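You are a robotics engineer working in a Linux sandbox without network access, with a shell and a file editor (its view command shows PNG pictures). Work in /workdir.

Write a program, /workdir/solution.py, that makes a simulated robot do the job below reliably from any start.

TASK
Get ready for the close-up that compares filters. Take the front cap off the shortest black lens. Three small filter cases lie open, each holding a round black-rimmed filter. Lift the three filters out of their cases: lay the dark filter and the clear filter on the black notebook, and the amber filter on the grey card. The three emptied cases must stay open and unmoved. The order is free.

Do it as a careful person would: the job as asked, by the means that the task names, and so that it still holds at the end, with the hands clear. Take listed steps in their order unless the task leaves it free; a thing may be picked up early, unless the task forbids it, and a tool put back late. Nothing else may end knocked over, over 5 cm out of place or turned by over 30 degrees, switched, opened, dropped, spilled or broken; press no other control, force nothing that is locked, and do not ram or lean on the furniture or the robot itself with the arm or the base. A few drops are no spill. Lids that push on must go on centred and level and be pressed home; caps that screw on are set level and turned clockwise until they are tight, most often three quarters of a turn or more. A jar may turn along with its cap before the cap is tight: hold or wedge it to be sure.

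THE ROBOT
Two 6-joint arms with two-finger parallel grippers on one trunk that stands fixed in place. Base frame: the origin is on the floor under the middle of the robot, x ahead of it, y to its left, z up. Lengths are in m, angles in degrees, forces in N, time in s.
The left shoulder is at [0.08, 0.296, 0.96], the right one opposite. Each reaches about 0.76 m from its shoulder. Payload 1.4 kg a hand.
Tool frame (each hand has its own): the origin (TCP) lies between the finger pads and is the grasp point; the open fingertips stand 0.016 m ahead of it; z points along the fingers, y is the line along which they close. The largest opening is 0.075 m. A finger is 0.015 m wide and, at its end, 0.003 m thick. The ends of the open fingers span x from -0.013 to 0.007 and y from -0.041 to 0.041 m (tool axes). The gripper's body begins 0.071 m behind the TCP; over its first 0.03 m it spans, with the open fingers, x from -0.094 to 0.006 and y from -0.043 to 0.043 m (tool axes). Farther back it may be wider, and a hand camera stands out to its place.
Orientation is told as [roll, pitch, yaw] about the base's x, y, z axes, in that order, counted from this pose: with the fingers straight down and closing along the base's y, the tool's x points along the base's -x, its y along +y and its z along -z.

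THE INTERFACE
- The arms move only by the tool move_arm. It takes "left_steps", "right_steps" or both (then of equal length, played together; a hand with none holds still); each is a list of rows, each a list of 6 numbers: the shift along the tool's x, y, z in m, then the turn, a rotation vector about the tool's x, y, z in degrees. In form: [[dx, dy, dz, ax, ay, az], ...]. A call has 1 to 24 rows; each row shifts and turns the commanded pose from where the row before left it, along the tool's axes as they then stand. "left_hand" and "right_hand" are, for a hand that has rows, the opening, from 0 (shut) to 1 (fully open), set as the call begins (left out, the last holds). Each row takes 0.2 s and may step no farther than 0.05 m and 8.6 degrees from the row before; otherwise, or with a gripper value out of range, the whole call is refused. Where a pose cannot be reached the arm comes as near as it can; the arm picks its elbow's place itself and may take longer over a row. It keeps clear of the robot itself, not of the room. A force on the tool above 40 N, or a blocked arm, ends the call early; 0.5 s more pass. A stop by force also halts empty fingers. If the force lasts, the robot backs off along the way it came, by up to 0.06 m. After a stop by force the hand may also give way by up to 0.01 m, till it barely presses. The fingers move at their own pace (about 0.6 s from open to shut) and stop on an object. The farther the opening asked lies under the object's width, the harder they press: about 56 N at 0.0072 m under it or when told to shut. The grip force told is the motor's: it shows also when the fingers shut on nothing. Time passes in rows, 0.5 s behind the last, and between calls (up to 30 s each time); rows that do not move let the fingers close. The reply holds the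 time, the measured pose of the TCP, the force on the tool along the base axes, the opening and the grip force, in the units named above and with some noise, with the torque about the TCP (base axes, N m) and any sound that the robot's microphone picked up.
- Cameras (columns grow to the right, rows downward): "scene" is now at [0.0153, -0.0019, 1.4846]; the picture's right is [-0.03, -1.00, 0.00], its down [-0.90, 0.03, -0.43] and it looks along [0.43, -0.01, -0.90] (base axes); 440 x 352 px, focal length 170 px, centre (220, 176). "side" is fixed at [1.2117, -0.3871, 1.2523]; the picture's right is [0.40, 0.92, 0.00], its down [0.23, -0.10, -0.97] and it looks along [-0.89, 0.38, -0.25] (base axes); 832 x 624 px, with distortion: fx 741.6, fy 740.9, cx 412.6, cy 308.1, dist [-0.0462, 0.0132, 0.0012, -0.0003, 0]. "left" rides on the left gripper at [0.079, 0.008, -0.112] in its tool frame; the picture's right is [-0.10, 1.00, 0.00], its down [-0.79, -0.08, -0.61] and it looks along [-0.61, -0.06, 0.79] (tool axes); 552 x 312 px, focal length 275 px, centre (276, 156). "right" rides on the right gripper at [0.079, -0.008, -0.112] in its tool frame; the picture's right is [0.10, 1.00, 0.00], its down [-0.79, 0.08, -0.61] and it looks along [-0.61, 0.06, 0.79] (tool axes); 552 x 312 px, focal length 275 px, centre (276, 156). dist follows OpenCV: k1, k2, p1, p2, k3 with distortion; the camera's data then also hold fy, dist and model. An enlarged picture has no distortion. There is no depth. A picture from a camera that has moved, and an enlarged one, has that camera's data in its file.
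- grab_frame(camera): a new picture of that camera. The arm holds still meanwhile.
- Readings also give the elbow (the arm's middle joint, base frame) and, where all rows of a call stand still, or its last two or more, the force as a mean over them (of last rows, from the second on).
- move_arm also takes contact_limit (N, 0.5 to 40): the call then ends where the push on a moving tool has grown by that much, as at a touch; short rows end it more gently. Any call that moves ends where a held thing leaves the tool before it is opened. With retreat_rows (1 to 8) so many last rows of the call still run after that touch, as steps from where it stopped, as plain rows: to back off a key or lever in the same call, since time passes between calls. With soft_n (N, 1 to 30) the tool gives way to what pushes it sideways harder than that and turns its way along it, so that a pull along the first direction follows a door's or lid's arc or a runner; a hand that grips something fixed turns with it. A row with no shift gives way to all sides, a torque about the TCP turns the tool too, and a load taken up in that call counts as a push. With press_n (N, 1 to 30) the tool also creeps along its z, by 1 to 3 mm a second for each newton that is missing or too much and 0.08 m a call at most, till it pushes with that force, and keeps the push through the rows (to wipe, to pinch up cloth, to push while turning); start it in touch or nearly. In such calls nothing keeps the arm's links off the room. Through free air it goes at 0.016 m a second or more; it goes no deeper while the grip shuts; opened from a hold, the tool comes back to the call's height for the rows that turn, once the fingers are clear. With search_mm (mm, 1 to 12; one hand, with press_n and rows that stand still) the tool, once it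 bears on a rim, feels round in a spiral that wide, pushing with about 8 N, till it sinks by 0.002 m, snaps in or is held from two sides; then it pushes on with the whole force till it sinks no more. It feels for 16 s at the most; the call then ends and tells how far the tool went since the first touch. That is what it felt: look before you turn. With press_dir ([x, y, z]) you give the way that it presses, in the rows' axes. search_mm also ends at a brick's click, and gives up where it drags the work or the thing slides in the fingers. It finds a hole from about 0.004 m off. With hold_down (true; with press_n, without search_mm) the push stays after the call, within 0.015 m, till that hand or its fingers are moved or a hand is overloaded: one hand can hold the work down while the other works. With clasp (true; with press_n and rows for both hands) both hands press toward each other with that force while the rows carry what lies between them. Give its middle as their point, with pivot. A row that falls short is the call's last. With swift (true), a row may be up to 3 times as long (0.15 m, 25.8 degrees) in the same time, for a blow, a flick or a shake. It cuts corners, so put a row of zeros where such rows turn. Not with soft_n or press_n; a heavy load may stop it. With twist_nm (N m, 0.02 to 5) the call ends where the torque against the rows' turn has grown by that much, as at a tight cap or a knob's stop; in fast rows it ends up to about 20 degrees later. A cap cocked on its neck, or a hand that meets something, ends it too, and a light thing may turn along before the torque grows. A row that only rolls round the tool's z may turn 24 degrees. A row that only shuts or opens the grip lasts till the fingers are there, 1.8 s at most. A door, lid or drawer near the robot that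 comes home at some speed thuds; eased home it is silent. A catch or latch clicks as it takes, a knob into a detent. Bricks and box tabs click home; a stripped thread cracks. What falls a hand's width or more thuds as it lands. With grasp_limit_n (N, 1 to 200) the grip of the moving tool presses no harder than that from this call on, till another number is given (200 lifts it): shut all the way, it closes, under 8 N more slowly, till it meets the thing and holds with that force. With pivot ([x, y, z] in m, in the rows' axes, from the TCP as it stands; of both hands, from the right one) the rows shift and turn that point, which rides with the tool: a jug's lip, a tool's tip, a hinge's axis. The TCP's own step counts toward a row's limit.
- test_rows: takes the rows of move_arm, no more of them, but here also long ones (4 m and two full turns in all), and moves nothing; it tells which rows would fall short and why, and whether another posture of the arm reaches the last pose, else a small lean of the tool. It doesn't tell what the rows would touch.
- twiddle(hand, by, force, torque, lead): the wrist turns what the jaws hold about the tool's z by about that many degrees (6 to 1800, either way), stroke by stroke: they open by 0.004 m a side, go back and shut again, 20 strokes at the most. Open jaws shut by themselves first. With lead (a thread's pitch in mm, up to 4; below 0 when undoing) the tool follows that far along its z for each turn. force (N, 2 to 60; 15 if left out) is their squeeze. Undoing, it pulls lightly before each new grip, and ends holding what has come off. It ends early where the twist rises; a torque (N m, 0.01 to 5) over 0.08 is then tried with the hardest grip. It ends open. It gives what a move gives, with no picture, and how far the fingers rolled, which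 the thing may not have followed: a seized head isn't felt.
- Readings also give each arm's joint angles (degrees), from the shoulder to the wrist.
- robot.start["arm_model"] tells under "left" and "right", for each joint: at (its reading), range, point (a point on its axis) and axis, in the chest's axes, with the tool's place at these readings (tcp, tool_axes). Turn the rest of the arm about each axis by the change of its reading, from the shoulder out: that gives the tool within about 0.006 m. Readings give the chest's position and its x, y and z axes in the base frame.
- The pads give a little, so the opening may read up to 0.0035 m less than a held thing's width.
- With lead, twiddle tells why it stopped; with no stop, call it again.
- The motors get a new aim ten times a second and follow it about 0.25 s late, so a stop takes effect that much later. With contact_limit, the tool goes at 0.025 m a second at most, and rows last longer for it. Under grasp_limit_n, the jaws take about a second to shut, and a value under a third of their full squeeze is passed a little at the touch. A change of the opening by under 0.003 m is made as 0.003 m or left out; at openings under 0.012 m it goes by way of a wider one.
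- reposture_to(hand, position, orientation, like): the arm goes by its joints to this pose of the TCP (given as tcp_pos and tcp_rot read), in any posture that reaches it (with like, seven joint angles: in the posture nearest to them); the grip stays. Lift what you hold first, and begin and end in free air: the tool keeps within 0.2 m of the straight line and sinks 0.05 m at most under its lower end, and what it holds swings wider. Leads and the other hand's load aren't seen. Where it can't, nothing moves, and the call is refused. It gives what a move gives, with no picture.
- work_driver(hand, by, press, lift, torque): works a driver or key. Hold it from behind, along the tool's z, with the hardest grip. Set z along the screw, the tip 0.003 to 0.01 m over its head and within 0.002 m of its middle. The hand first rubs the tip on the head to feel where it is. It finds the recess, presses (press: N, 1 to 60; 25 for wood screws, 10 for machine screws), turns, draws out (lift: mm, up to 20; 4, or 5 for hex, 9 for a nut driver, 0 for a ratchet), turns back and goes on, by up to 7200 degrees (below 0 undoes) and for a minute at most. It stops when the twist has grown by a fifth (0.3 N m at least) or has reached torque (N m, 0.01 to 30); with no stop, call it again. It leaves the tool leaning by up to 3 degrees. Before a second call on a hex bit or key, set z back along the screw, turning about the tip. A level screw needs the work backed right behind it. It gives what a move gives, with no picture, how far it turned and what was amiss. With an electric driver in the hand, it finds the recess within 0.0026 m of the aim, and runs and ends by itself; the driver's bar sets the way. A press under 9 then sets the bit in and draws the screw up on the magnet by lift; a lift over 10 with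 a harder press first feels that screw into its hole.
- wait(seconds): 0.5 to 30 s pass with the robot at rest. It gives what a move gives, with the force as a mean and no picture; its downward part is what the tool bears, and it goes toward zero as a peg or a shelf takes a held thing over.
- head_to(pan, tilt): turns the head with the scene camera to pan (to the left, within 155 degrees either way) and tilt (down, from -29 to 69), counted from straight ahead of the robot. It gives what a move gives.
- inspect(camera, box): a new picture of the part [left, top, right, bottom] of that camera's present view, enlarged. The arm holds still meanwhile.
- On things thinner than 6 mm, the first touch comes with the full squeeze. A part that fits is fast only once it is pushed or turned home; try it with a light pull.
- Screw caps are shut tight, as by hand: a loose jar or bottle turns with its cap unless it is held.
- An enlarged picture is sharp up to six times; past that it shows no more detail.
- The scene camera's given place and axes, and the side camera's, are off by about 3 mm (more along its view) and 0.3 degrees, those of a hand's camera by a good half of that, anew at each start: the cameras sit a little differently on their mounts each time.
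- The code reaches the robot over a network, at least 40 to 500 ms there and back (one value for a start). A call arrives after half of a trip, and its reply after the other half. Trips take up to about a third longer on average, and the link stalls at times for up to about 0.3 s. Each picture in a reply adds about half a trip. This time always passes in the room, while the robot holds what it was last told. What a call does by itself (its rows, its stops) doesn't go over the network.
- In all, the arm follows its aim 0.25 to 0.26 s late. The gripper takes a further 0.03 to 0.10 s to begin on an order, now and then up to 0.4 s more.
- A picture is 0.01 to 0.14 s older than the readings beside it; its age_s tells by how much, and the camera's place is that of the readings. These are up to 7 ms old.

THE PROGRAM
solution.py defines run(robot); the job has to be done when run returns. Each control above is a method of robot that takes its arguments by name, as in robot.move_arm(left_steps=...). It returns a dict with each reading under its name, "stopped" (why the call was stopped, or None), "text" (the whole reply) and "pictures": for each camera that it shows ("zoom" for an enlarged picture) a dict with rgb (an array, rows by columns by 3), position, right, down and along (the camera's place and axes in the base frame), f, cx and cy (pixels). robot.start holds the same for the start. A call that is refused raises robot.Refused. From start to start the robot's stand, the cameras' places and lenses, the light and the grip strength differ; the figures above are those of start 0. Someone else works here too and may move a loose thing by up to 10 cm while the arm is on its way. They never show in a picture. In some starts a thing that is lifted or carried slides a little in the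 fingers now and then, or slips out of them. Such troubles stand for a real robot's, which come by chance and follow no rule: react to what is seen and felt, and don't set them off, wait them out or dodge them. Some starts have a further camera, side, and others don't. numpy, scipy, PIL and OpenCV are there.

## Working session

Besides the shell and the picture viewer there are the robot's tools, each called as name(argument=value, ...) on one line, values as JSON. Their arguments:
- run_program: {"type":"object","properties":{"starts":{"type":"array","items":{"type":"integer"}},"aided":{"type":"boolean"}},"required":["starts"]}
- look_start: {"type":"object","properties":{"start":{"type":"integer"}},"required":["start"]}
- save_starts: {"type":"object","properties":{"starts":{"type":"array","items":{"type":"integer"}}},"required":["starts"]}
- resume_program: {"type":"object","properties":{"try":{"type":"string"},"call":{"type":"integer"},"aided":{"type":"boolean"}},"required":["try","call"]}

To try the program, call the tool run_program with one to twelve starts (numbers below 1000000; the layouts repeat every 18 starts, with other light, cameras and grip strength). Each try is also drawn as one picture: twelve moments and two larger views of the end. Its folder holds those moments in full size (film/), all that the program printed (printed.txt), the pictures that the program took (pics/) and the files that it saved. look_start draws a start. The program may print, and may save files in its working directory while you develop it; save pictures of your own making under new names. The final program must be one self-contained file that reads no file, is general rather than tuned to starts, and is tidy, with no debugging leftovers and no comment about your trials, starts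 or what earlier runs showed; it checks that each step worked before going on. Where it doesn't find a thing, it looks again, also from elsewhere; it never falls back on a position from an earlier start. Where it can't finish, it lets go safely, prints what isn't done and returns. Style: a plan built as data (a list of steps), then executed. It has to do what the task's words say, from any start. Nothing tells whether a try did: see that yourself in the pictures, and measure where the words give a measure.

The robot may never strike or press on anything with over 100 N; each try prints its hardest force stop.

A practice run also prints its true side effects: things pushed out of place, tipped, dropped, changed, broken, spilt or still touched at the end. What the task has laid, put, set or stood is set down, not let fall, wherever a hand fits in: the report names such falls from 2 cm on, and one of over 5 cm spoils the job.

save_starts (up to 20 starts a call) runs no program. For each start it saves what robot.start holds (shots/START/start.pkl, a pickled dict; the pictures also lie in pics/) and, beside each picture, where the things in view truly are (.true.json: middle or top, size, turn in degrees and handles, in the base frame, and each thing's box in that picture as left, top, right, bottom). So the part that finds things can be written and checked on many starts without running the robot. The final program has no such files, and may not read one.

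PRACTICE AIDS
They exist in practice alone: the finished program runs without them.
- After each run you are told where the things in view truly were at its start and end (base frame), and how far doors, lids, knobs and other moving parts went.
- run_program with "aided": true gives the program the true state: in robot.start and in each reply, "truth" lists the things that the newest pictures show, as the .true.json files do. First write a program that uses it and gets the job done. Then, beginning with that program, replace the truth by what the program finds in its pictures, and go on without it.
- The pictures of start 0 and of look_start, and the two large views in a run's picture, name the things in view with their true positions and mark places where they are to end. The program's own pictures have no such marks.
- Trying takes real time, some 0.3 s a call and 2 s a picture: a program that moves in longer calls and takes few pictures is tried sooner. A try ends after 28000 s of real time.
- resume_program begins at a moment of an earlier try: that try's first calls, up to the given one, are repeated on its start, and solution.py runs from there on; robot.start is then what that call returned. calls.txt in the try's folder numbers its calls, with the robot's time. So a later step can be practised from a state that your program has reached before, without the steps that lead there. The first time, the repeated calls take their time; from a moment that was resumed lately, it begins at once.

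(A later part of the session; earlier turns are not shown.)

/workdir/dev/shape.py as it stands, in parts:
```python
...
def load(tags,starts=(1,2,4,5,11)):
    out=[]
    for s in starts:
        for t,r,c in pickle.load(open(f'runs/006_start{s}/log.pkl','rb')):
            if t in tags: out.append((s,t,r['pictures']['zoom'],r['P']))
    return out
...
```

```bash
cd /workdir && ls -la . dev runs && cat dev/p1.py
```

```text
.:
total 32
drwxr-xr-x  7 agent agent 4096 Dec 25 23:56 .
drwxr-xr-x 22 root  root  4096 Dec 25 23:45 ..
drwxr-xr-x  2 agent agent 4096 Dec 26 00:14 dev
drwxr-xr-x  2 agent agent 4096 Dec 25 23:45 pics
drwxr-xr-x 11 agent agent 4096 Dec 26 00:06 runs
drwxr-xr-x 20 agent agent 4096 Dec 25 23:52 shots
-rw-r--r--  1 agent agent 3665 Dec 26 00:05 solution.py
drwxr-xr-x  3 agent agent 4096 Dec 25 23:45 start0

dev:
total 52
drwxr-xr-x 2 agent agent  4096 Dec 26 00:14 .
drwxr-xr-x 7 agent agent  4096 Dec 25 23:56 ..
-rw-r--r-- 1 agent agent  2002 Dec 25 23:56 base.py
-rw-r--r-- 1 agent agent  1254 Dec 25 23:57 kin.py
-rw-r--r-- 1 agent agent 20777 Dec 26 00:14 p1.py
-rw-r--r-- 1 agent agent  1930 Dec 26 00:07 shape.py
-rw-r--r-- 1 agent agent  6132 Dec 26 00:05 vis.py

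runs:
total 44
drwxr-xr-x 11 agent agent 4096 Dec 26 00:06 .
drwxr-xr-x  7 agent agent 4096 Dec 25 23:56 ..
drwxr-xr-x  3 agent agent 4096 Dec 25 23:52 002_start1
drwxr-xr-x  4 agent agent 4096 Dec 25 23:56 003_start0
drwxr-xr-x  4 agent agent 4096 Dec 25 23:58 004_start0
drwxr-xr-x  4 agent agent 4096 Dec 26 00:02 005_start0
drwxr-xr-x  4 agent agent 4096 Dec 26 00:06 006_start1
drwxr-xr-x  4 agent agent 4096 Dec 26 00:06 006_start11
drwxr-xr-x  4 agent agent 4096 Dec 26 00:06 006_start2
drwxr-xr-x  4 agent agent 4096 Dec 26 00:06 006_start4
drwxr-xr-x  4 agent agent 4096 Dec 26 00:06 006_start5
"""Uncap the short lens and lay the three filters out on the notebook and the grey card.

The head camera maps the table. A hand then fits the thing's outline in its own camera, steers
by that fit until its fingertips straddle the rim, carries the thing low and sets it down by
touch. A new map checks every step, and whatever is not in its place is fetched again.
"""
import itertools
from dataclasses import dataclass, field

import cv2
import numpy as np
from scipy.spatial.transform import Rotation

MM = 1e-3
DEG = np.pi / 180
UP = np.array([0.0, 0.0, 1.0])
LEVEL = np.eye(3)


# ---------------------------------------------------------------------------- geometry

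def turn(vector):
    return Rotation.from_rotvec(vector).as_matrix()


def turn_vector(matrix):
    return Rotation.from_matrix(matrix).as_rotvec()


def tilt_of(rot):
    """The smallest rotation that takes the vertical to the z axis of rot."""
    axis = np.cross(UP, rot[:, 2])
    return turn(axis / np.sinc(np.arctan2(np.linalg.norm(axis), rot[2, 2]) / np.pi))


def hand_rot(yaw, lean):
    """Tool axes with the fingers leaning forward from straight down, heading along yaw."""
    return turn(UP * yaw) @ turn([0, -lean, 0]) @ np.diag([-1.0, 1.0, -1.0])


def apart(a, b):
    return float(np.linalg.norm((np.asarray(a) - b)[:2]))


def lathe(*rings):
    """Corners of a convex turned solid from its (radius, height) pairs in mm."""
    a = np.linspace(0, 2 * np.pi, 48, endpoint=False)
    return MM * np.vstack([np.c_[r * np.cos(a), r * np.sin(a), np.full(len(a), z)] for r, z in rings])


def block(xs, ys, zs):
    """Corners of a box from its limits in mm."""
    return MM * np.array(list(itertools.product(xs, ys, zs)), float)


def hull_of(pixels):
    """Corner order, side lengths and outward normals of the convex hull of picture points."""
    order = cv2.convexHull(pixels.astype(np.float32), returnPoints=False)[:, 0]
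    sides = np.roll(pixels[order], -1, 0) - pixels[order]
    lengths = np.linalg.norm(sides, axis=1) + 1e-9
    return order, lengths, np.c_[sides[:, 1], -sides[:, 0]] / lengths[:, None]


def depth_in(pixels, corners):
    """How far each picture point lies inside the hull of the corners (negative outside)."""
    order, _, normals = hull_of(corners)
    return ((corners[order] * normals).sum(1) - pixels @ normals.T).min(1)


# ---------------------------------------------------------------------------- shapes

@dataclass
class Shape:
    """Convex solids standing on z = 0, and how the fingers take the disc on top of them."""
    solids: list
    top: float
    grip_height: float = 0.0
    opening: float = 0.0


DISC_RADIUS = 30.2 * MM
CASE_PAD = (75.6 * MM, 67.6 * MM)
CASE_LABEL = block((43, 116), (-33, 10), (2, 8))
CASE_SOLIDS = [block((-37.8, 37.8), (-33.8, 33.8), (1.85, 3)), lathe((34.4, 3), (34.4, 5.9))]
LENS_SOLIDS = [lathe((33.5, 0), (33.5, 14)), lathe((31, 14), (36.6, 23), (36.6, 44)),
               lathe((36.9, 44.5), (36.9, 53.6)), lathe((35.2, 53), (35.2, 58), (34.3, 59.8)),
               lathe((32.4, 59), (32.4, 63))]
LENS_RADIUS = 38 * MM

CASED_FILTER = Shape(CASE_SOLIDS + [lathe((30.2, 5), (30.2, 10.3))], 10.3 * MM, 6.3 * MM, 66 * MM)
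LOOSE_FILTER = Shape([lathe((29, 0), (30.2, 2), (30.2, 7.3))], 7.3 * MM, 2 * MM, 72 * MM)
CAPPED_LENS = Shape(LENS_SOLIDS + [lathe((30, 63), (30, 66.9), (27.5, 69))], 69 * MM, 64.3 * MM, 72 * MM)
LOOSE_CAP = Shape([lathe((28.5, 0), (30, 2), (30, 5.9), (27.5, 8))], 8 * MM, 2 * MM, 72 * MM)

BOARD_SIZES = {"notebook": np.array([210, 150, 13]) * MM, "grey card": np.array([130, 100, 2]) * MM}
FILTERS = ("dark filter", "clear filter", "amber filter")
CAP = "front cap"

# The hand in its tool frame. TIP lies midway between the lowest corners of the leaning fingers.
TIP = np.array([4.5, 0, 15.4]) * MM
FULL_OPENING = 75 * MM
FINGER_END = MM * np.array([[4.5, 0, 15.4], [-6.4, 0, 15.5], [-29.3, 0, -10.4], [4.5, 0, -10.4],
                            [4.5, 2.76, 15.4], [4.5, 7.38, -10.4]]) - TIP
FINGER_ROOT = np.vstack([FINGER_END[[2, 3, 5]], block((-75, 5), (0, 28), (-70, -58)) - TIP])
HAND_BODY = block((-94, 6), (-65, 65), (-101, -64)) - TIP
HAND_CAMERA = block((64, 100), (-26, 26), (-140, -100)) - TIP


def both_fingers(part, opening):
    return [(part + [0, opening / 2, 0]) * [1, side, 1] for side in (1, -1)]


@dataclass
class Thing:
    """Something seen on the table: pos is the middle of its foot, in the base frame."""
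    pos: np.ndarray
    yaw: float = 0.0
    shape: Shape = None

    @property
    def rot(self):
        return turn(UP * self.yaw)

    def local(self, points):
        return (points - self.pos) @ self.rot


# ---------------------------------------------------------------------------- pictures

class View:
    """A picture with its pinhole camera."""

    def __init__(self, rgb, eye, axes, f, centre):
        self.rgb, self.eye, self.axes, self.f, self.centre = rgb, eye, axes, f, centre
        self.size = np.array(rgb.shape[1::-1])

    @classmethod
    def of(cls, picture):
        return cls(np.asarray(picture["rgb"], np.float32), np.array(picture["position"], float),
                   np.array([picture["right"], picture["down"], picture["along"]], float),
                   float(picture["f"]), np.array([picture["cx"], picture["cy"]], float) - 0.5)

    def project(self, points):
        local = (points - self.eye) @ self.axes.T
        return self.centre + self.f * local[..., :2] / np.maximum(local[..., 2:], 5 * MM)

    def scale(self, point):
        """Pixels a metre at that point."""
        return self.f / max((point - self.eye) @ self.axes[2], 5 * MM)

    def margin(self, pixels):
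        return np.minimum(pixels, self.size - 1 - pixels).min(-1)

    def box_round(self, points):
        """The part of the picture that holds the points, or None if they are out of view."""
        pixels = self.project(points)
        low, high = np.maximum(pixels.min(0), 0), np.minimum(pixels.max(0), self.size)
        return [int(v) for v in (*low, *high)] if (high - low).min() > 12 else None

    def edge_image(self, point, on_black=False):
        """Brightness in which black things stand out from their ground, without thin glints."""
        width = int(round(MM * self.scale(point))) | 1
        image = np.log(self.rgb.sum(2) + 20) if on_black else self.rgb[..., 0] - 0.3 * self.rgb[..., 2]
        return cv2.morphologyEx(image, cv2.MORPH_OPEN, np.ones((width, width), np.uint8))


def sample(image, pixels):
    pixels = np.asarray(pixels, np.float32)
    flat = pixels.reshape(len(pixels), -1, 2)
    values = cv2.remap(image, flat[..., 0], flat[..., 1], cv2.INTER_LINEAR, borderMode=cv2.BORDER_REPLICATE)
    return values.reshape(pixels.shape[:-1] + image.shape[2:])


def paint(image, pixels, value):
    cv2.fillConvexPoly(image, cv2.convexHull(np.clip(pixels, -3e4, 3e4).astype(np.int32)), value)


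class Outline:
    """Fits the outline of dark solids to the edges in a picture."""

    def __init__(self, view, image, solids, hidden=(), usable=None):
        self.view, self.image, self.solids, self.usable = view, image, solids, usable
        self.hidden = [view.project(solid) for solid in hidden]

    def points(self, rot, pos, spacing=1.5 * MM, occluded=True):
        """Points on the visible outline, in the solids' frame, with their normals in the picture."""
        view, scale = self.view, self.view.scale(pos)
        flat = [view.project(solid @ rot.T + pos) for solid in self.solids]
        points, normals = [], []
        for solid, own in zip(self.solids, flat):
            order, lengths, outward = hull_of(own)
            ends = np.cumsum(lengths)
            along = np.linspace(0, ends[-1], min(int(ends[-1] / (spacing * scale)), 600) + 3)[1:-1]
            side = np.searchsorted(ends, along)
            share = ((ends[side] - along) / lengths[side])[:, None]
            rim = share * solid[order[side]] + (1 - share) * solid[np.roll(order, -1)[side]]
            pixels = view.project(rim @ rot.T + pos)
            keep = view.margin(pixels) > 3
            for other in flat:
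                if other is not own:
                    keep &= depth_in(pixels, other) < 0
            for other in self.hidden if occluded else ():
                keep &= depth_in(pixels, other) < -1.5 * MM * scale
            if self.usable:
                keep &= self.usable(rim)
            points.append(rim[keep])
            normals.append(outward[side][keep])
        return np.vstack(points), np.vstack(normals)

    def slide(self, rot, pos, reach):
        """The position within reach, across the view, at which the outline meets the most edge."""
        view, scale = self.view, self.view.scale(pos)
        points, normals = self.points(rot, pos, 3 * MM, occluded=False)
        if len(points) < 10:
            return pos
        smooth = cv2.GaussianBlur(self.image, (0, 0), max(1.0, MM * scale))
        gradient = np.dstack([cv2.Sobel(smooth, cv2.CV_32F, *order) for order in ((1, 0), (0, 1))])
        gradient /= np.linalg.norm(gradient, axis=2, keepdims=True) + 0.4 * np.percentile(abs(gradient), 98) + 1e-6
        for other in self.hidden:
            paint(gradient, other, (0, 0))
        steps = np.arange(-reach, reach + MM / 2, MM)
        shifts = np.array(list(itertools.product(steps, steps)))
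        met = sample(gradient, view.project(points @ rot.T + pos) + shifts[:, None] * scale)
        return pos + shifts[np.argmax((met * normals).sum((1, 2)))] @ view.axes[:2]

    @staticmethod
    def edges(image, pixels, normals, reach):
        """Distance along each normal to the best dark-to-light step, and that step's strength."""
        steps = np.arange(-np.ceil(reach) - 1, np.ceil(reach) + 1.1, 0.5)
        profile = sample(image, pixels[:, None] + steps[:, None] * normals[:, None])
        slope, steps = profile[:, 2:] - profile[:, :-2], steps[1:-1]
        best = np.argmax((slope * np.exp(-0.5 * (steps / reach) ** 2))[:, 1:-1], 1) + 1
        before, peak, after = (slope[np.arange(len(best)), best + k] for k in (-1, 0, 1))
        fine = np.clip(0.5 * (before - after) / np.minimum(before - 2 * peak + after, -1e-6), -1, 1)
        return steps[best] + 0.5 * fine, np.where((peak >= before) & (peak >= after), np.maximum(peak, 0), 0)

    def fit(self, rot, pos, spread, reaches=(5, 4, 3, 2, 1.5, 1, 1)):
        """Refine a pose whose shift and turn are uncertain by spread.

        Returns rot, pos and the share of the outline that lies on an edge.
        """
        view, scale, spread = self.view, self.view.scale(pos), np.asarray(spread, float)
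        image = cv2.GaussianBlur(self.image, (0, 0), max(0.7, 0.25 * MM * scale))
        moved, support = np.zeros(6), 0.0
        for reach in reaches:
            now_rot, now_pos = turn(moved[3:]) @ rot, pos + moved[:3]
            points, normals = self.points(now_rot, now_pos)
            if len(points) < 20:
                return rot, pos, 0.0
            arms = points @ now_rot.T
            pixels = view.project(arms + now_pos)
            offsets, strength = self.edges(image, pixels, normals, max(reach * MM * scale, 2.0))
            weights = np.clip(strength / (0.6 * np.percentile(strength, 75) + 1e-6), 0, 1) ** 2
            shift = np.stack([((view.project(arms + now_pos + 1e-5 * axis) - pixels) * normals).sum(1)
                              for axis in np.eye(3)], 1) / 1e-5
            jacobian = np.c_[shift, np.cross(arms, shift)]
            noise, step = max(reach * MM * scale / 3, 0.5), np.zeros(6)
            for _ in range(5):
                miss = (offsets - jacobian @ step) / noise
                trust = weights / (1 + miss ** 2) / (2 * noise) ** 2
                step = np.linalg.solve(jacobian.T @ (jacobian * trust[:, None]) + np.diag(spread ** -2),
                                       jacobian.T @ (trust * offsets) - moved / spread ** 2)
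            moved += step
            support = float(np.mean((abs(miss) < 2) & (weights > 0.1)))
        return turn(moved[3:]) @ rot, pos + moved[:3], support


def against_wood(rgb):
    """The picture's colours relative to the table's wood, which undoes exposure and colour cast."""
    small = rgb[::3, ::3].reshape(-1, 3)
    wood = (small[:, 0] > 1.35 * small[:, 2]) & (small[:, 0] > 70)
    if wood.sum() < 50:
        return rgb / np.float32([200, 165, 95])
    lit = small[wood][:, 0] >= np.percentile(small[wood][:, 0], 30)
    return rgb / np.median(small[wood][lit], 0)


def lightness(relative):
    return relative[..., :2].mean(-1)


def greyness(relative):
    """About 0 on wood, lit or shaded, and about 0.75 on white, grey or black."""
    return np.log((relative[..., 2] + 0.03) / (relative[..., 0] + 0.03))


def is_wood(relative):
    return (greyness(relative) < 0.36) & (lightness(relative) > 0.2)


def glass_kind(relative):
    """Which filter has this colour, seen over a light ground."""
    if lightness(relative) < 0.2:
        return "dark filter"
    return "amber filter" if greyness(relative) < 0.42 else "clear filter"


# ---------------------------------------------------------------------------- the table's map

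class TableMap(View):
    """Pictures from one viewpoint, redrawn as the table seen from above at 1 mm a pixel."""

    NEAR, FAR, HALF_WIDTH = 0.30, 0.78, 0.62
    COARSE = 2

    def __init__(self, views, height, hidden=()):
        self.height = height
        eye = views[0].eye
        rows, columns = round((self.FAR - self.NEAR) / MM), round(2 * self.HALF_WIDTH / MM)
        super().__init__(np.ones((rows, columns, 3), np.float32), eye,
                         np.array([[0, -1.0, 0], [-1.0, 0, 0], [0, 0, -1.0]]), (eye[2] - height) / MM,
                         np.array([self.HALF_WIDTH - eye[1], self.FAR - eye[0]]) / MM)
        self.ground = self.point(np.stack(np.meshgrid(np.arange(columns), np.arange(rows)), -1))
        best = np.zeros((rows, columns))
        for view in views:
            seen = np.ones(view.rgb.shape[:2], np.float32)
            for solid in hidden:
                paint(seen, view.project(solid), 0)
            pixels = view.project(self.ground)
            margin = view.margin(pixels) * (sample(seen, pixels) > 0.99)
            better = margin > best
            self.rgb[better] = sample(against_wood(view.rgb), pixels)[better]
            best[better] = margin[better]
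        self.known = best > 0
        self.smooth = cv2.GaussianBlur(self.rgb, (0, 0), 1.0)
        self.wood = is_wood(self.smooth)

    def point(self, pixels, above=0.0):
        """The point at that height over the table which shows at these pixels."""
        rays = np.concatenate([(pixels - self.centre) / self.f, np.ones(np.shape(pixels)[:-1] + (1,))], -1)
        return self.eye + rays @ self.axes * (self.eye[2] - self.height - above)

    def evidence(self, mask, ignore=()):
        """A mask at coarse scale: +1 where it holds, -1 where not, 0 where nothing can be told."""
        signed = np.where(mask, 1, -1).astype(np.float32) * self.known
        for solid in ignore:
            paint(signed, self.project(solid), 0)
        return cv2.resize(signed, None, fx=1 / self.COARSE, fy=1 / self.COARSE, interpolation=cv2.INTER_AREA)

    def match(self, layers, yaws, radius, above, count):
        """Best poses of a pattern. layers(x, y) gives (evidence, region, weight) in the thing's frame."""
        steps = np.arange(-radius, radius + MM, self.COARSE * MM)
        steps = (steps - steps.mean()) * (self.eye[2] - self.height - above) / (self.eye[2] - self.height)
        x, y = np.meshgrid(-steps, -steps, indexing="ij")
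        scores = []
        for yaw in yaws:
            parts = layers(x * np.cos(yaw) + y * np.sin(yaw), y * np.cos(yaw) - x * np.sin(yaw))
            scores.append(sum(cv2.filter2D(evidence, -1, np.float32(region * weight / region.sum()),
                                           borderType=cv2.BORDER_CONSTANT) for evidence, region, weight in parts))
        best, which = np.max(scores, 0), np.argmax(scores, 0)
        found = []
        for _ in range(count):
            row, column = np.unravel_index(np.argmax(best), best.shape)
            pos = self.point((np.array([column, row]) + 0.5) * self.COARSE - 0.5, above) - above * UP
            found.append((float(best[row, column]), Thing(pos, float(yaws[which[row, column]]))))
            cv2.circle(best, (int(column), int(row)), 60 // self.COARSE, -1, -1)
        return found

    def find_board(self, name, ignore=()):
        length, width, thickness = BOARD_SIZES[name]
        light = lightness(self.smooth)
        shade = light < 0.5 if name == "notebook" else (light > 0.22) & (light < 1.05)
        inside, other = self.evidence(~self.wood & shade), self.evidence(~self.wood, ignore)

        def layers(x, y):
            out = np.maximum(abs(x) - length / 2, abs(y) - width / 2)
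            return [(inside, out < 0, 0.3), (other, (out < 0) & (out > -10 * MM), 0.3),
                    (other, (out > 0) & (out < 10 * MM), -0.4)]

        (score, board), = self.match(layers, np.arange(-90, 90, 4) * DEG, 0.15, thickness / 2, 1)
        return board if score > 0.6 else None

    def find_cases(self):
        light = lightness(self.smooth)
        black = self.evidence(~self.wood & (light < 0.36))
        white = self.evidence(~self.wood & (light > 0.42))
        low, high = CASE_LABEL.min(0), CASE_LABEL.max(0)

        def layers(x, y):
            out = np.maximum(abs(x) - CASE_PAD[0] / 2, abs(y) - CASE_PAD[1] / 2)
            label = np.maximum(np.maximum(low[0] - x, x - high[0]), np.maximum(low[1] - y, y - high[1]))
            return [(black, (out < 0) & (np.hypot(x, y) > DISC_RADIUS), 0.4),
                    (black, (out > 3 * MM) & (out < 11 * MM), -0.25), (white, label < 0, 0.25),
                    (white, (label > 3 * MM) & (label < 11 * MM), -0.1)]

        cases = []
        for score, case in self.match(layers, np.arange(-180, 180, 6) * DEG, 0.135, 3 * MM, len(FILTERS)):
            if score > 0.6:
                rot, pos, support = self.outline(CASED_FILTER).fit(
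                    case.rot, case.pos, [4 * MM, 4 * MM, 1e-5, 1e-5, 1e-5, 5 * DEG], (3, 2, 2))
                cases.append(Thing(pos, turn_vector(rot)[2], CASED_FILTER) if support > 0.4
                             else Thing(case.pos, case.yaw, CASED_FILTER))
        return cases

    def find_lens(self, ignore):
        """The short lens; a taller one does not fit its outline."""
        black = self.evidence(~self.wood & (lightness(self.smooth) < 0.3), ignore)
        outline, best = self.outline(CAPPED_LENS), (0.45, None)
        for score, blob in self.match(lambda x, y: [(black, np.hypot(x, y) < LENS_RADIUS, 1.0)],
                                      [0.0], 0.05, CAPPED_LENS.top / 2, 5):
            if score > 0.5:
                _, pos, support = outline.fit(LEVEL, outline.slide(LEVEL, blob.pos, 25 * MM),
                                              [4 * MM, 4 * MM] + [1e-5] * 4, (3, 3, 3))
                if support > best[0]:
                    best = (support, Thing(pos, 0.0, CAPPED_LENS))
        return best[1]

    def find_rings(self):
        """Black rims of a filter's size, as (contrast, point on the table where they show)."""
        light = cv2.GaussianBlur(np.log(lightness(self.rgb) + 0.02), (0, 0), 0.8)
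        light[~self.known] = np.nan
        pad, step = 45, self.COARSE
        padded = np.pad(light, pad, constant_values=np.nan)

        def at(radius, angle):
            row, column = pad + round(radius * np.sin(angle)), pad + round(radius * np.cos(angle))
            return padded[row:row + len(light):step, column:column + light.shape[1]:step]

        contrast = []
        for sector in np.arange(0, 360, 22.5):
            contrast.append(np.mean([(at(35, a) + at(37, a) - at(28, a) - at(29, a)) / 2
                                     for a in (sector + np.array([-7.5, 0, 7.5])) * DEG], 0))
        ranked = np.sort(np.nan_to_num(contrast), 0)
        score = np.float32(ranked[2:9].mean(0))
        rings = []
        for _ in range(10):
            row, column = np.unravel_index(np.argmax(score), score.shape)
            rings.append((float(score[row, column]), np.array([column, row], float) * step))
            cv2.circle(score, (int(column), int(row)), 25 // step, -1, -1)
        return rings

    def colours(self, centre, inner, outer):
        """The colours on a level annulus round a point."""
        a = np.arange(0, 360, 7.5) * DEG
        radii = np.linspace(inner, outer, 8)[:, None, None]
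        return sample(self.rgb, self.project(centre + radii * np.c_[np.cos(a), np.sin(a), 0 * a])).reshape(-1, 3)

    def outline(self, shape):
        return Outline(self, self.rgb[..., 0] - 0.15 * self.rgb[..., 2], shape.solids)
```

```bash
cd /workdir && cat dev/base.py dev/kin.py /tmp/t6.py && cat solution.py | tail -80
```

```text
import pickle
import numpy as np, cv2
from scipy.spatial.transform import Rotation as Rot
DOWN=np.diag([-1.,1.,-1.])
def rpy(r,p,y): return Rot.from_euler('xyz',[r,p,y],degrees=True).as_matrix()@DOWN
def pose(rd,h): return np.array(rd[h+'_tcp_pos'],float), rpy(*rd[h+'_tcp_rot'])
def rows_between(p0,R0,p1,R1,step=0.035,turn=7.,n=None):
    rv=Rot.from_matrix(R0.T@R1).as_rotvec()
    n=n or max(1,int(np.ceil(max(np.linalg.norm(p1-p0)/step,np.degrees(np.linalg.norm(rv))/turn))))
    out=[];R=R0
    for i in range(n):
        out.append([float(v) for v in np.r_[R.T@(p1-p0)/n,np.degrees(rv)/n]]); R=R@Rot.from_rotvec(rv/n).as_matrix()
    return out
class X:
    def __init__(s,robot):
        s.r=robot; s.rd=robot.start; s.cmd={h:pose(s.rd,h) for h in('left','right')}; s.log=[]
    def note(s,tag,rd):
        s.rd=rd; s.log.append((tag,rd,{h:(s.cmd[h][0].copy(),s.cmd[h][1].copy()) for h in s.cmd})); return rd
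    def show(s,h,tag=''):
        rd=s.rd
        print(tag,h,'t',rd['time_s'],'cmd',np.round(s.cmd[h][0],4),'pos',rd[h+'_tcp_pos'],rd[h+'_tcp_rot'],'F',rd[h+'_ft_force'],'w',rd[h+'_gripper_width'],rd[h+'_finger_force'],'q',rd[h+'_joint angles'],rd['stopped'],list(rd.get('pictures',{})))
    def go(s,h,p,R=None,step=0.035,still=0,tag='go',**kw):
        p=np.array(p,float); R=s.cmd[h][1] if R is None else R
        rows=rows_between(*s.cmd[h],p,R,step)+[[0]*6]*still
        s.cmd[h]=(p,R)
        for i in range(0,len(rows),24):
            s.note(tag,s.r.move_arm(**{h+'_steps':rows[i:i+24]},**kw))
        s.show(h,tag); return s.rd
    def grab(s,c,tag='grab'): return s.note(tag,s.r.grab_frame(camera=c))['pictures'][c]
    def zoom(s,c,box,tag='zoom'): return s.note(tag,s.r.inspect(camera=c,box=[int(b) for b in box]))['pictures']['zoom']
    def save(s): pickle.dump(s.log,open('log.pkl','wb'))
def proj(pic,P):
    d=np.asarray(P,float)-pic['position']; z=d@pic['along']
    return np.stack([pic['cx']+pic['f']*(d@pic['right'])/z,pic['cy']+pic['f']*(d@pic['down'])/z],-1)
import numpy as np
from scipy.spatial.transform import Rotation as Rot
class Kin:
    def __init__(s,model,chest=(0,0,0.96)):
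        k=[i for i,a in enumerate(model['axis']) if np.linalg.norm(a)>0.5]; s.k=k
        s.at=np.radians(np.array(model['at'])[k]); s.rng=np.radians(np.array(model['range'])[k])
        s.pt=np.array(model['point'])[k]+chest; s.ax=np.array(model['axis'])[k]; s.ax/=np.linalg.norm(s.ax,axis=1)[:,None]
        s.tcp=np.array(model['tcp'])+chest; s.R=Rot.from_matrix(np.array(model['tool_axes']).T).as_matrix()
    def fk(s,q):
        R=np.eye(3);t=np.zeros(3);A=[];P=[]
        for i in range(len(q)):
            A.append(R@s.ax[i]);P.append(R@s.pt[i]+t)
            Ri=Rot.from_rotvec(s.ax[i]*(q[i]-s.at[i])).as_matrix()
            t=t+R@(s.pt[i]-Ri@s.pt[i]);R=R@Ri
        p=R@s.tcp+t
        A=np.array(A);P=np.array(P)
        return p,R@s.R,np.vstack([np.cross(A,p-P).T,A.T])
    def ik(s,p,R,q=None):
        q=s.at.copy() if q is None else q.copy()
        for _ in range(60):
            p0,R0,J=s.fk(q); e=np.r_[p-p0,Rot.from_matrix(R@R0.T).as_rotvec()]
            if np.linalg.norm(e)<1e-5: return q
            dq=np.linalg.solve(J.T@J+1e-5*np.eye(6),J.T@e); q+=dq*min(1,0.3/np.abs(dq).max())
        return None
import pickle,time,sys
exec(open('dev/p1.py').read())
np.set_printoptions(suppress=True,linewidth=200,precision=4)
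for s in(1,2,4,5,11):
    L=pickle.load(open(f'runs/006_start{s}/log.pkl','rb'))
    t=time.time()
    M=TableMap([View.of(r['pictures']['zoom']) for t_,r,c in L if t_=='tile'],0.9)
    om=M.match
    def mm(*a):
        f=om(*a); print('  scores',np.round([x[0] for x in f],2),end=''); return f
    M.match=mm
    nb=M.find_board('notebook'); ig=[block((-110,110),(-80,80),(0,13))@nb.rot.T+nb.pos]
    cd=M.find_board('grey card',ig); cs=M.find_cases(); ln=M.find_lens(ig); R=M.find_rings()
    print('\n',s,round(time.time()-t,1),nb.pos,round(nb.yaw/DEG),cd.pos,round(cd.yaw/DEG),ln.pos)
    for c in cs:
        col=np.median(M.colours(c.pos+3*MM*UP,0.003,.018),0); print('   ',c.pos,round(c.yaw/DEG,1),col,round(lightness(col),2),round(greyness(col),2),glass_kind(col))
    print('   ',[(round(a,2),np.round(M.point(p,.007)[:2],3).tolist()) for a,p in R[:6]])
import pickle
import numpy as np, cv2
from scipy.spatial.transform import Rotation as Rot
DOWN=np.diag([-1.,1.,-1.])
def rpy(r,p,y): return Rot.from_euler('xyz',[r,p,y],degrees=True).as_matrix()@DOWN
def pose(rd,h): return np.array(rd[h+'_tcp_pos'],float), rpy(*rd[h+'_tcp_rot'])
def rows_between(p0,R0,p1,R1,step=0.035,turn=7.,n=None):
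    rv=Rot.from_matrix(R0.T@R1).as_rotvec()
    n=n or max(1,int(np.ceil(max(np.linalg.norm(p1-p0)/step,np.degrees(np.linalg.norm(rv))/turn))))
    out=[];R=R0
    for i in range(n):
        out.append([float(v) for v in np.r_[R.T@(p1-p0)/n,np.degrees(rv)/n]]); R=R@Rot.from_rotvec(rv/n).as_matrix()
    return out
class X:
    def __init__(s,robot):
        s.r=robot; s.rd=robot.start; s.cmd={h:pose(s.rd,h) for h in('left','right')}; s.log=[]
    def note(s,tag,rd):
        s.rd=rd; s.log.append((tag,rd,{h:(s.cmd[h][0].copy(),s.cmd[h][1].copy()) for h in s.cmd})); return rd
    def show(s,h,tag=''):
        rd=s.rd
        print(tag,h,'t',rd['time_s'],'cmd',np.round(s.cmd[h][0],4),'pos',rd[h+'_tcp_pos'],rd[h+'_tcp_rot'],'F',rd[h+'_ft_force'],'w',rd[h+'_gripper_width'],rd[h+'_finger_force'],'q',rd[h+'_joint angles'],rd['stopped'],list(rd.get('pictures',{})))
    def go(s,h,p,R=None,step=0.035,still=0,tag='go',**kw):
        p=np.array(p,float); R=s.cmd[h][1] if R is None else R
        rows=rows_between(*s.cmd[h],p,R,step)+[[0]*6]*still
        s.cmd[h]=(p,R)
        for i in range(0,len(rows),24):
            s.note(tag,s.r.move_arm(**{h+'_steps':rows[i:i+24]},**kw))
        s.show(h,tag); return s.rd
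    def grab(s,c,tag='grab'): return s.note(tag,s.r.grab_frame(camera=c))['pictures'][c]
    def zoom(s,c,box,tag='zoom'): return s.note(tag,s.r.inspect(camera=c,box=[int(b) for b in box]))['pictures']['zoom']
    def save(s): pickle.dump(s.log,open('log.pkl','wb'))
def proj(pic,P):
    d=np.asarray(P,float)-pic['position']; z=d@pic['along']
    return np.stack([pic['cx']+pic['f']*(d@pic['right'])/z,pic['cy']+pic['f']*(d@pic['down'])/z],-1)
def run(robot):
    x=X(robot)
    T={t['name']:np.array(t['centre']) for t in (robot.start['truth'] if isinstance(robot.start['truth'],list) else robot.start['truth']['things'])}
    nb=T['notebook']*[1,1,0]
    def zoom_on(cam,pic,P,tag,m=6):
        uv=proj(pic,np.array(P)); H,W=pic['rgb'].shape[:2]
        lo=np.maximum(uv.min(0)-m,0); hi=np.minimum(uv.max(0)+m,[W,H])
        return x.zoom(cam,[*lo,*hi],tag)
    try:
        for h,s in(('left',1),('right',-1)):
            p,R=x.cmd[h]
            x.go(h,p+[0,0,0.12],rpy(0,0,0))
            x.go(h,[0.26,s*0.52,1.03],rpy(0,-20,s*45))
        x.note('head',robot.head_to(pan=0,tilt=52))
        pic=x.grab('scene','scene')
        for y in(-0.38,0,0.38):
            zoom_on('scene',pic,[[a,y+b,0.9] for a in(0.36,0.74) for b in(-0.18,0.18)],'tile',0)
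        if 'side' in robot.start['pictures']:
            zoom_on('side',robot.start['pictures']['side'],[nb+[-0.01,-0.22+b,z] for b in(-.04,.04) for z in(.9,.97)],'side')
        for h,name,P in(('left','clear',[0.02,0.16,0.9]),('left','dark',[0.02,0.26,0.9]),('right','amber',[0.02,-0.32,0.9]),('right','lens',[-0.01,-0.22,0.9])):
            P=nb+P; top=0.069 if name=='lens' else 0.01
            x.go(h,[0.44,P[1],1.04],rpy(0,-28,0))
            for d in([-0.04,0,0.06],[-0.005,0,0.032]):
                x.go(h,P+d+[0,0,top],rpy(0,-28,0),still=2,**{h+'_hand':0.88})
                pic=x.grab(h,'full')
                zoom_on(h,pic,[P+[a,b,z] for a in((-.045,.125) if top<.02 else(-.04,.04)) for b in(-.05,.05) for z in(0,top)],name,12)
                x.log[-1][1]['P']=P
            x.go(h,[0.44,P[1],1.04],rpy(0,-28,0))
    finally: x.save()
```

```bash
cd /workdir && cat dev/vis.py | head -120; ls runs/006_start1 runs/006_start1/pics; python3 -c "
import json;print(json.dumps(json.load(open('shots/0/pics/000_scene.true.json')),indent=0)[:3000])" 2>/dev/null | tr -d '\n' | head -c 3500; ls shots/0 shots/0/*
```

```text
import cv2
import numpy as np
from scipy.spatial.transform import Rotation

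MM = 1e-3
UP = np.array([0.0, 0.0, 1.0])

def turn(vector):
    return Rotation.from_rotvec(vector).as_matrix()

def about_z(angle):
    return turn(UP * angle)

def cylinder(radius, low, high, sides=48):
    a = np.linspace(0, 2 * np.pi, sides, endpoint=False)
    return MM * np.vstack([np.c_[radius * np.cos(a), radius * np.sin(a), np.full(sides, z)] for z in (low, high)])

def box(length, width, low, high):
    return MM * np.array([[x * length / 2, y * width / 2, z] for x in (-1, 1) for y in (-1, 1) for z in (low, high)])

class View:
    def __init__(self, picture, shift=0.0):
        self.rgb = np.asarray(picture["rgb"], np.float32)
        self.eye = np.asarray(picture["position"], float) + shift
        self.axes = np.array([picture["right"], picture["down"], picture["along"]], float)
        self.f = float(picture["f"])
        self.centre = np.array([picture["cx"], picture["cy"]], float) - 0.5
        self.size = np.array(self.rgb.shape[1::-1])

    def project(self, points):
        local = (points - self.eye) @ self.axes.T
        return self.centre + self.f * local[..., :2] / np.maximum(local[..., 2:], 1e-3)

    def scale(self, point):
        return self.f / max((point - self.eye) @ self.axes[2], 1e-3)

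def sample(image, pixels):
    p = np.asarray(pixels, np.float32)
    flat = p.reshape(len(p), -1, 2)
    out = cv2.remap(image, flat[..., 0], flat[..., 1], cv2.INTER_LINEAR, borderMode=cv2.BORDER_REPLICATE)
    return out.reshape(p.shape[:-1] + image.shape[2:])

def hull_of(pixels):
    order = cv2.convexHull(pixels.astype(np.float32), clockwise=False, returnPoints=False)[:, 0]
    side = np.roll(pixels[order], -1, 0) - pixels[order]
    length = np.linalg.norm(side, axis=1) + 1e-9
    return order, length, np.c_[side[:, 1], -side[:, 0]] / length[:, None]

def depth_in(pixels, corners):
    order, _, normals = hull_of(corners)
    return ((corners[order] * normals).sum(1) - pixels @ normals.T).min(1)

def outline(view, solids, rot, pos, hidden=(), spacing=1.5 * MM):
    flat = [view.project(s @ rot.T + pos) for s in solids]
    scale = view.scale(pos)
    points, normals = [], []
    for i, solid in enumerate(solids):
        order, length, normal = hull_of(flat[i])
        ends = np.cumsum(length)
        along = np.arange(0.5 * spacing * scale, ends[-1], spacing * scale)
        k = np.searchsorted(ends, along)
        share = ((ends[k] - along) / length[k])[:, None]
        p = share * solid[order[k]] + (1 - share) * solid[np.roll(order, -1)[k]]
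        pixels = view.project(p @ rot.T + pos)
        keep = ((pixels > 3) & (pixels < view.size - 4)).all(1)
        for j, other in enumerate(flat):
            if j != i:
                keep &= depth_in(pixels, other) < 0
        for other in hidden:
            keep &= depth_in(pixels, other) < -2 * MM * scale
        points.append(p[keep])
        normals.append(normal[k][keep])
    return np.vstack(points), np.vstack(normals)

def find_edges(image, pixels, normals, reach):
    steps = np.arange(-np.ceil(reach) - 1, np.ceil(reach) + 1.1, 0.5)
    profile = sample(image, pixels[:, None] + steps[:, None] * normals[:, None])
    slope = profile[:, 2:] - profile[:, :-2]
    steps = steps[1:-1]
    best = np.argmax((slope * np.exp(-0.5 * (steps / reach) ** 2))[:, 1:-1], 1) + 1
    a, b, c = (slope[np.arange(len(best)), best + k] for k in (-1, 0, 1))
    fine = np.clip(0.5 * (a - c) / np.minimum(a - 2 * b + c, -1e-6), -1, 1)
    return steps[best] + 0.5 * fine, np.where((b >= a) & (b >= c), b, 0.0)

def slide(view, image, solids, rot, pos, hidden, reach):
    points, normals = outline(view, solids, rot, pos, spacing=3 * MM)
    scale = view.scale(pos)
    if len(points) < 10:
        return pos
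    smooth = cv2.GaussianBlur(image, (0, 0), max(1.0, 1.0 * MM * scale))
    gradient = np.dstack([cv2.Sobel(smooth, cv2.CV_32F, *d) for d in ((1, 0), (0, 1))])
    gradient /= np.linalg.norm(gradient, axis=2, keepdims=True) + 0.4 * np.percentile(np.abs(gradient), 98)
    for other in hidden:
        cv2.fillConvexPoly(gradient, cv2.convexHull(other.astype(np.int32)), (0, 0))
    steps = np.arange(-reach, reach + 1e-6, MM)
    shifts = np.stack(np.meshgrid(steps, steps), -1).reshape(-1, 2)
    seen = sample(gradient, view.project(points @ rot.T + pos) + shifts[:, None] * scale)
    return pos + shifts[np.argmax((seen * normals).sum((1, 2)))] @ view.axes[:2]

def fit_outline(view, image, solids, rot, pos, spread, hidden=(), reaches=(5, 4, 3, 2, 1.5, 1, 1), use=None):
    """spread: prior sigmas (x,y,z, rx,ry,rz)"""
    scale = view.scale(pos)
    image = cv2.GaussianBlur(image, (0, 0), max(0.7, 0.25 * MM * scale))
    moved = np.zeros(6)
    support = 0.0
    for reach in reaches:
        r, p = turn(moved[3:]) @ rot, pos + moved[:3]
        points, normals = outline(view, solids, r, p, hidden)
        if use is not None:
            keep = use(points); points, normals = points[keep], normals[keep]
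        if len(points) < 20:
            return r, p, 0.0
        arms = points @ r.T
        pixels = view.project(arms + p)
        offset, strength = find_edges(image, pixels, normals, max(reach * MM * scale, 1.5))
        weight = np.clip(strength / (0.6 * np.percentile(strength, 75) + 1e-6), 0, 1) ** 2
        along = np.stack([((view.project(arms + p + 1e-5 * e) - pixels) * normals).sum(1) for e in np.eye(3)], 1) / 1e-5
        jacobian = np.c_[along, np.cross(arms, along)]
        noise = max(reach * MM * scale / 3, 0.5)
        step = np.zeros(6)
runs/006_start1:
calls.txt
film
film.png
log.pkl
pics
printed.txt
solution.py

runs/006_start1/pics:
000_left.json
000_left.png
000_right.json
000_right.png
000_scene.json
000_scene.png
000_side.json
000_side.png
007_scene.json
007_scene.png
008_zoom.json
008_zoom.png
009_zoom.json
009_zoom.png
010_zoom.json
010_zoom.png
011_zoom.json
011_zoom.png
015_left.json
015_left.png
016_zoom.json
016_zoom.png
018_left.json
018_left.png
019_zoom.json
019_zoom.png
024_left.json
024_left.png
025_zoom.json
025_zoom.png
027_left.json
027_left.png
028_zoom.json
028_zoom.png
033_right.json
033_right.png
034_zoom.json
034_zoom.png
036_right.json
036_right.png
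037_zoom.json
037_zoom.png
042_right.json
042_right.png
043_zoom.json
043_zoom.png
045_right.json
045_right.png
046_zoom.json
046_zoom.png
{"time_s": 0.0,"things": [{"name": "standard prime lens","centre": [0.48,-0.12,0.936],"size": [0.074,0.074,0.055],"yaw": -90.0,"tilt": 0,"foot_top_z": [0.908,0.963],"box": [235,122,254,139]},{"name": "58mm neutral density filter","centre": [0.511,0.36,0.907],"size": [0.06,0.06,0.007],"yaw": 115.0,"tilt": 0,"foot_top_z": [0.903,0.91]},{"name": "notebook","centre": [0.49,0.1,0.906],"size": [0.155,0.21,0.013],"yaw": -90.0,"tilt": 0,"foot_top_z": [0.9,0.913],"box": [171,114,210,156]},{"name": "58mm UV filter","centre": [0.51,0.26,0.907],"size": [0.06,0.06,0.007],"yaw": 55.0,"tilt": 0,"foot_top_z": [0.903,0.91]},{"name": "58mm warming filter","centre": [0.51,-0.22,0.907],"size": [0.06,0.06,0.007],"yaw": 115.0,"tilt": 0,"foot_top_z": [0.903,0.91],"box": [259,122,273,134]},{"name": "plastic grey card","centre": [0.49,-0.34,0.901],"size": [0.13,0.1,0.002],"yaw": -90.0,"tilt": 0,"foot_top_z": [0.9,0.902],"box": [279,134,311,141]},{"name": "58mm UV filter case","centre": [0.51,0.26,0.904],"size": [0.071,0.078,0.007],"yaw": 90.0,"tilt": 0,"foot_top_z": [0.9,0.907],"box": [147,124,164,139]},{"name": "58mm warming filter case","centre": [0.51,-0.22,0.904],"size": [0.071,0.078,0.007],"yaw": 90.0,"tilt": 0,"foot_top_z": [0.9,0.907],"box": [256,121,274,136]},{"name": "standard prime rear cap","centre": [0.48,-0.12,0.907],"size": [0.067,0.067,0.014],"yaw": -90.0,"tilt": 0,"foot_top_z": [0.9,0.914],"box": [235,133,251,141]},{"name": "standard lens focus ring","centre": [0.48,-0.12,0.949],"handles": [[0.48,-0.12,0.949]],"moves": "turns","axis": [0.0,0.0,1.0],"pivot": [0.48,-0.12,0.949],"now": 0.0,"shut_open": [0.0,110.0],"box": [235,125,254,135]},{"name":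 "standard prime front cap","centre": [0.48,-0.12,0.965],"size": [0.06,0.06,0.008],"yaw": -90.0,"tilt": 0,"foot_top_z": [0.961,0.969],"box": [237,118,253,131]},{"name": "58mm neutral density filter case","centre": [0.51,0.36,0.904],"size": [0.071,0.078,0.007],"yaw": 90.0,"tilt": 0,"foot_top_z": [0.9,0.907]},{"name": "58mm UV filter case lid","centre": [0.589,0.26,0.905],"handles": [[0.628,0.26,0.911]],"moves": "turns","axis": [0.0,1.0,0.0],"pivot": [0.549,0.26,0.907],"now": 175.0,"shut_open": [0.0,175.0],"box": [149,110,165,125]},{"name": "58mm warming filter case lid","centre": [0.589,-0.22,0.905],"handles": [[0.628,-0.22,0.911]],"moves": "turns","axis": [0.0,1.0,0.0],"pivot": [0.549,-0.22,0.907],"now": 175.0,"shut_open": [0.0,175.0],"box": [254,107,272,122]},{"name": "58mm neutral density filter case lid","centre": [0.589,0.36,0.905],"handles": [[0.628,0.36,0.911]],"moves": "turns","axis": [0.0,1.0,0.0],"pivot": [0.549,0.36,0.shots/0/start.pkl

shots/0:
pics
start.pkl

shots/0/pics:
000_left.json
000_left.png
000_left.true.json
000_right.json
000_right.png
000_right.true.json
000_scene.json
000_scene.png
000_scene.true.json
000_side.json
000_side.png
000_side.true.json
```

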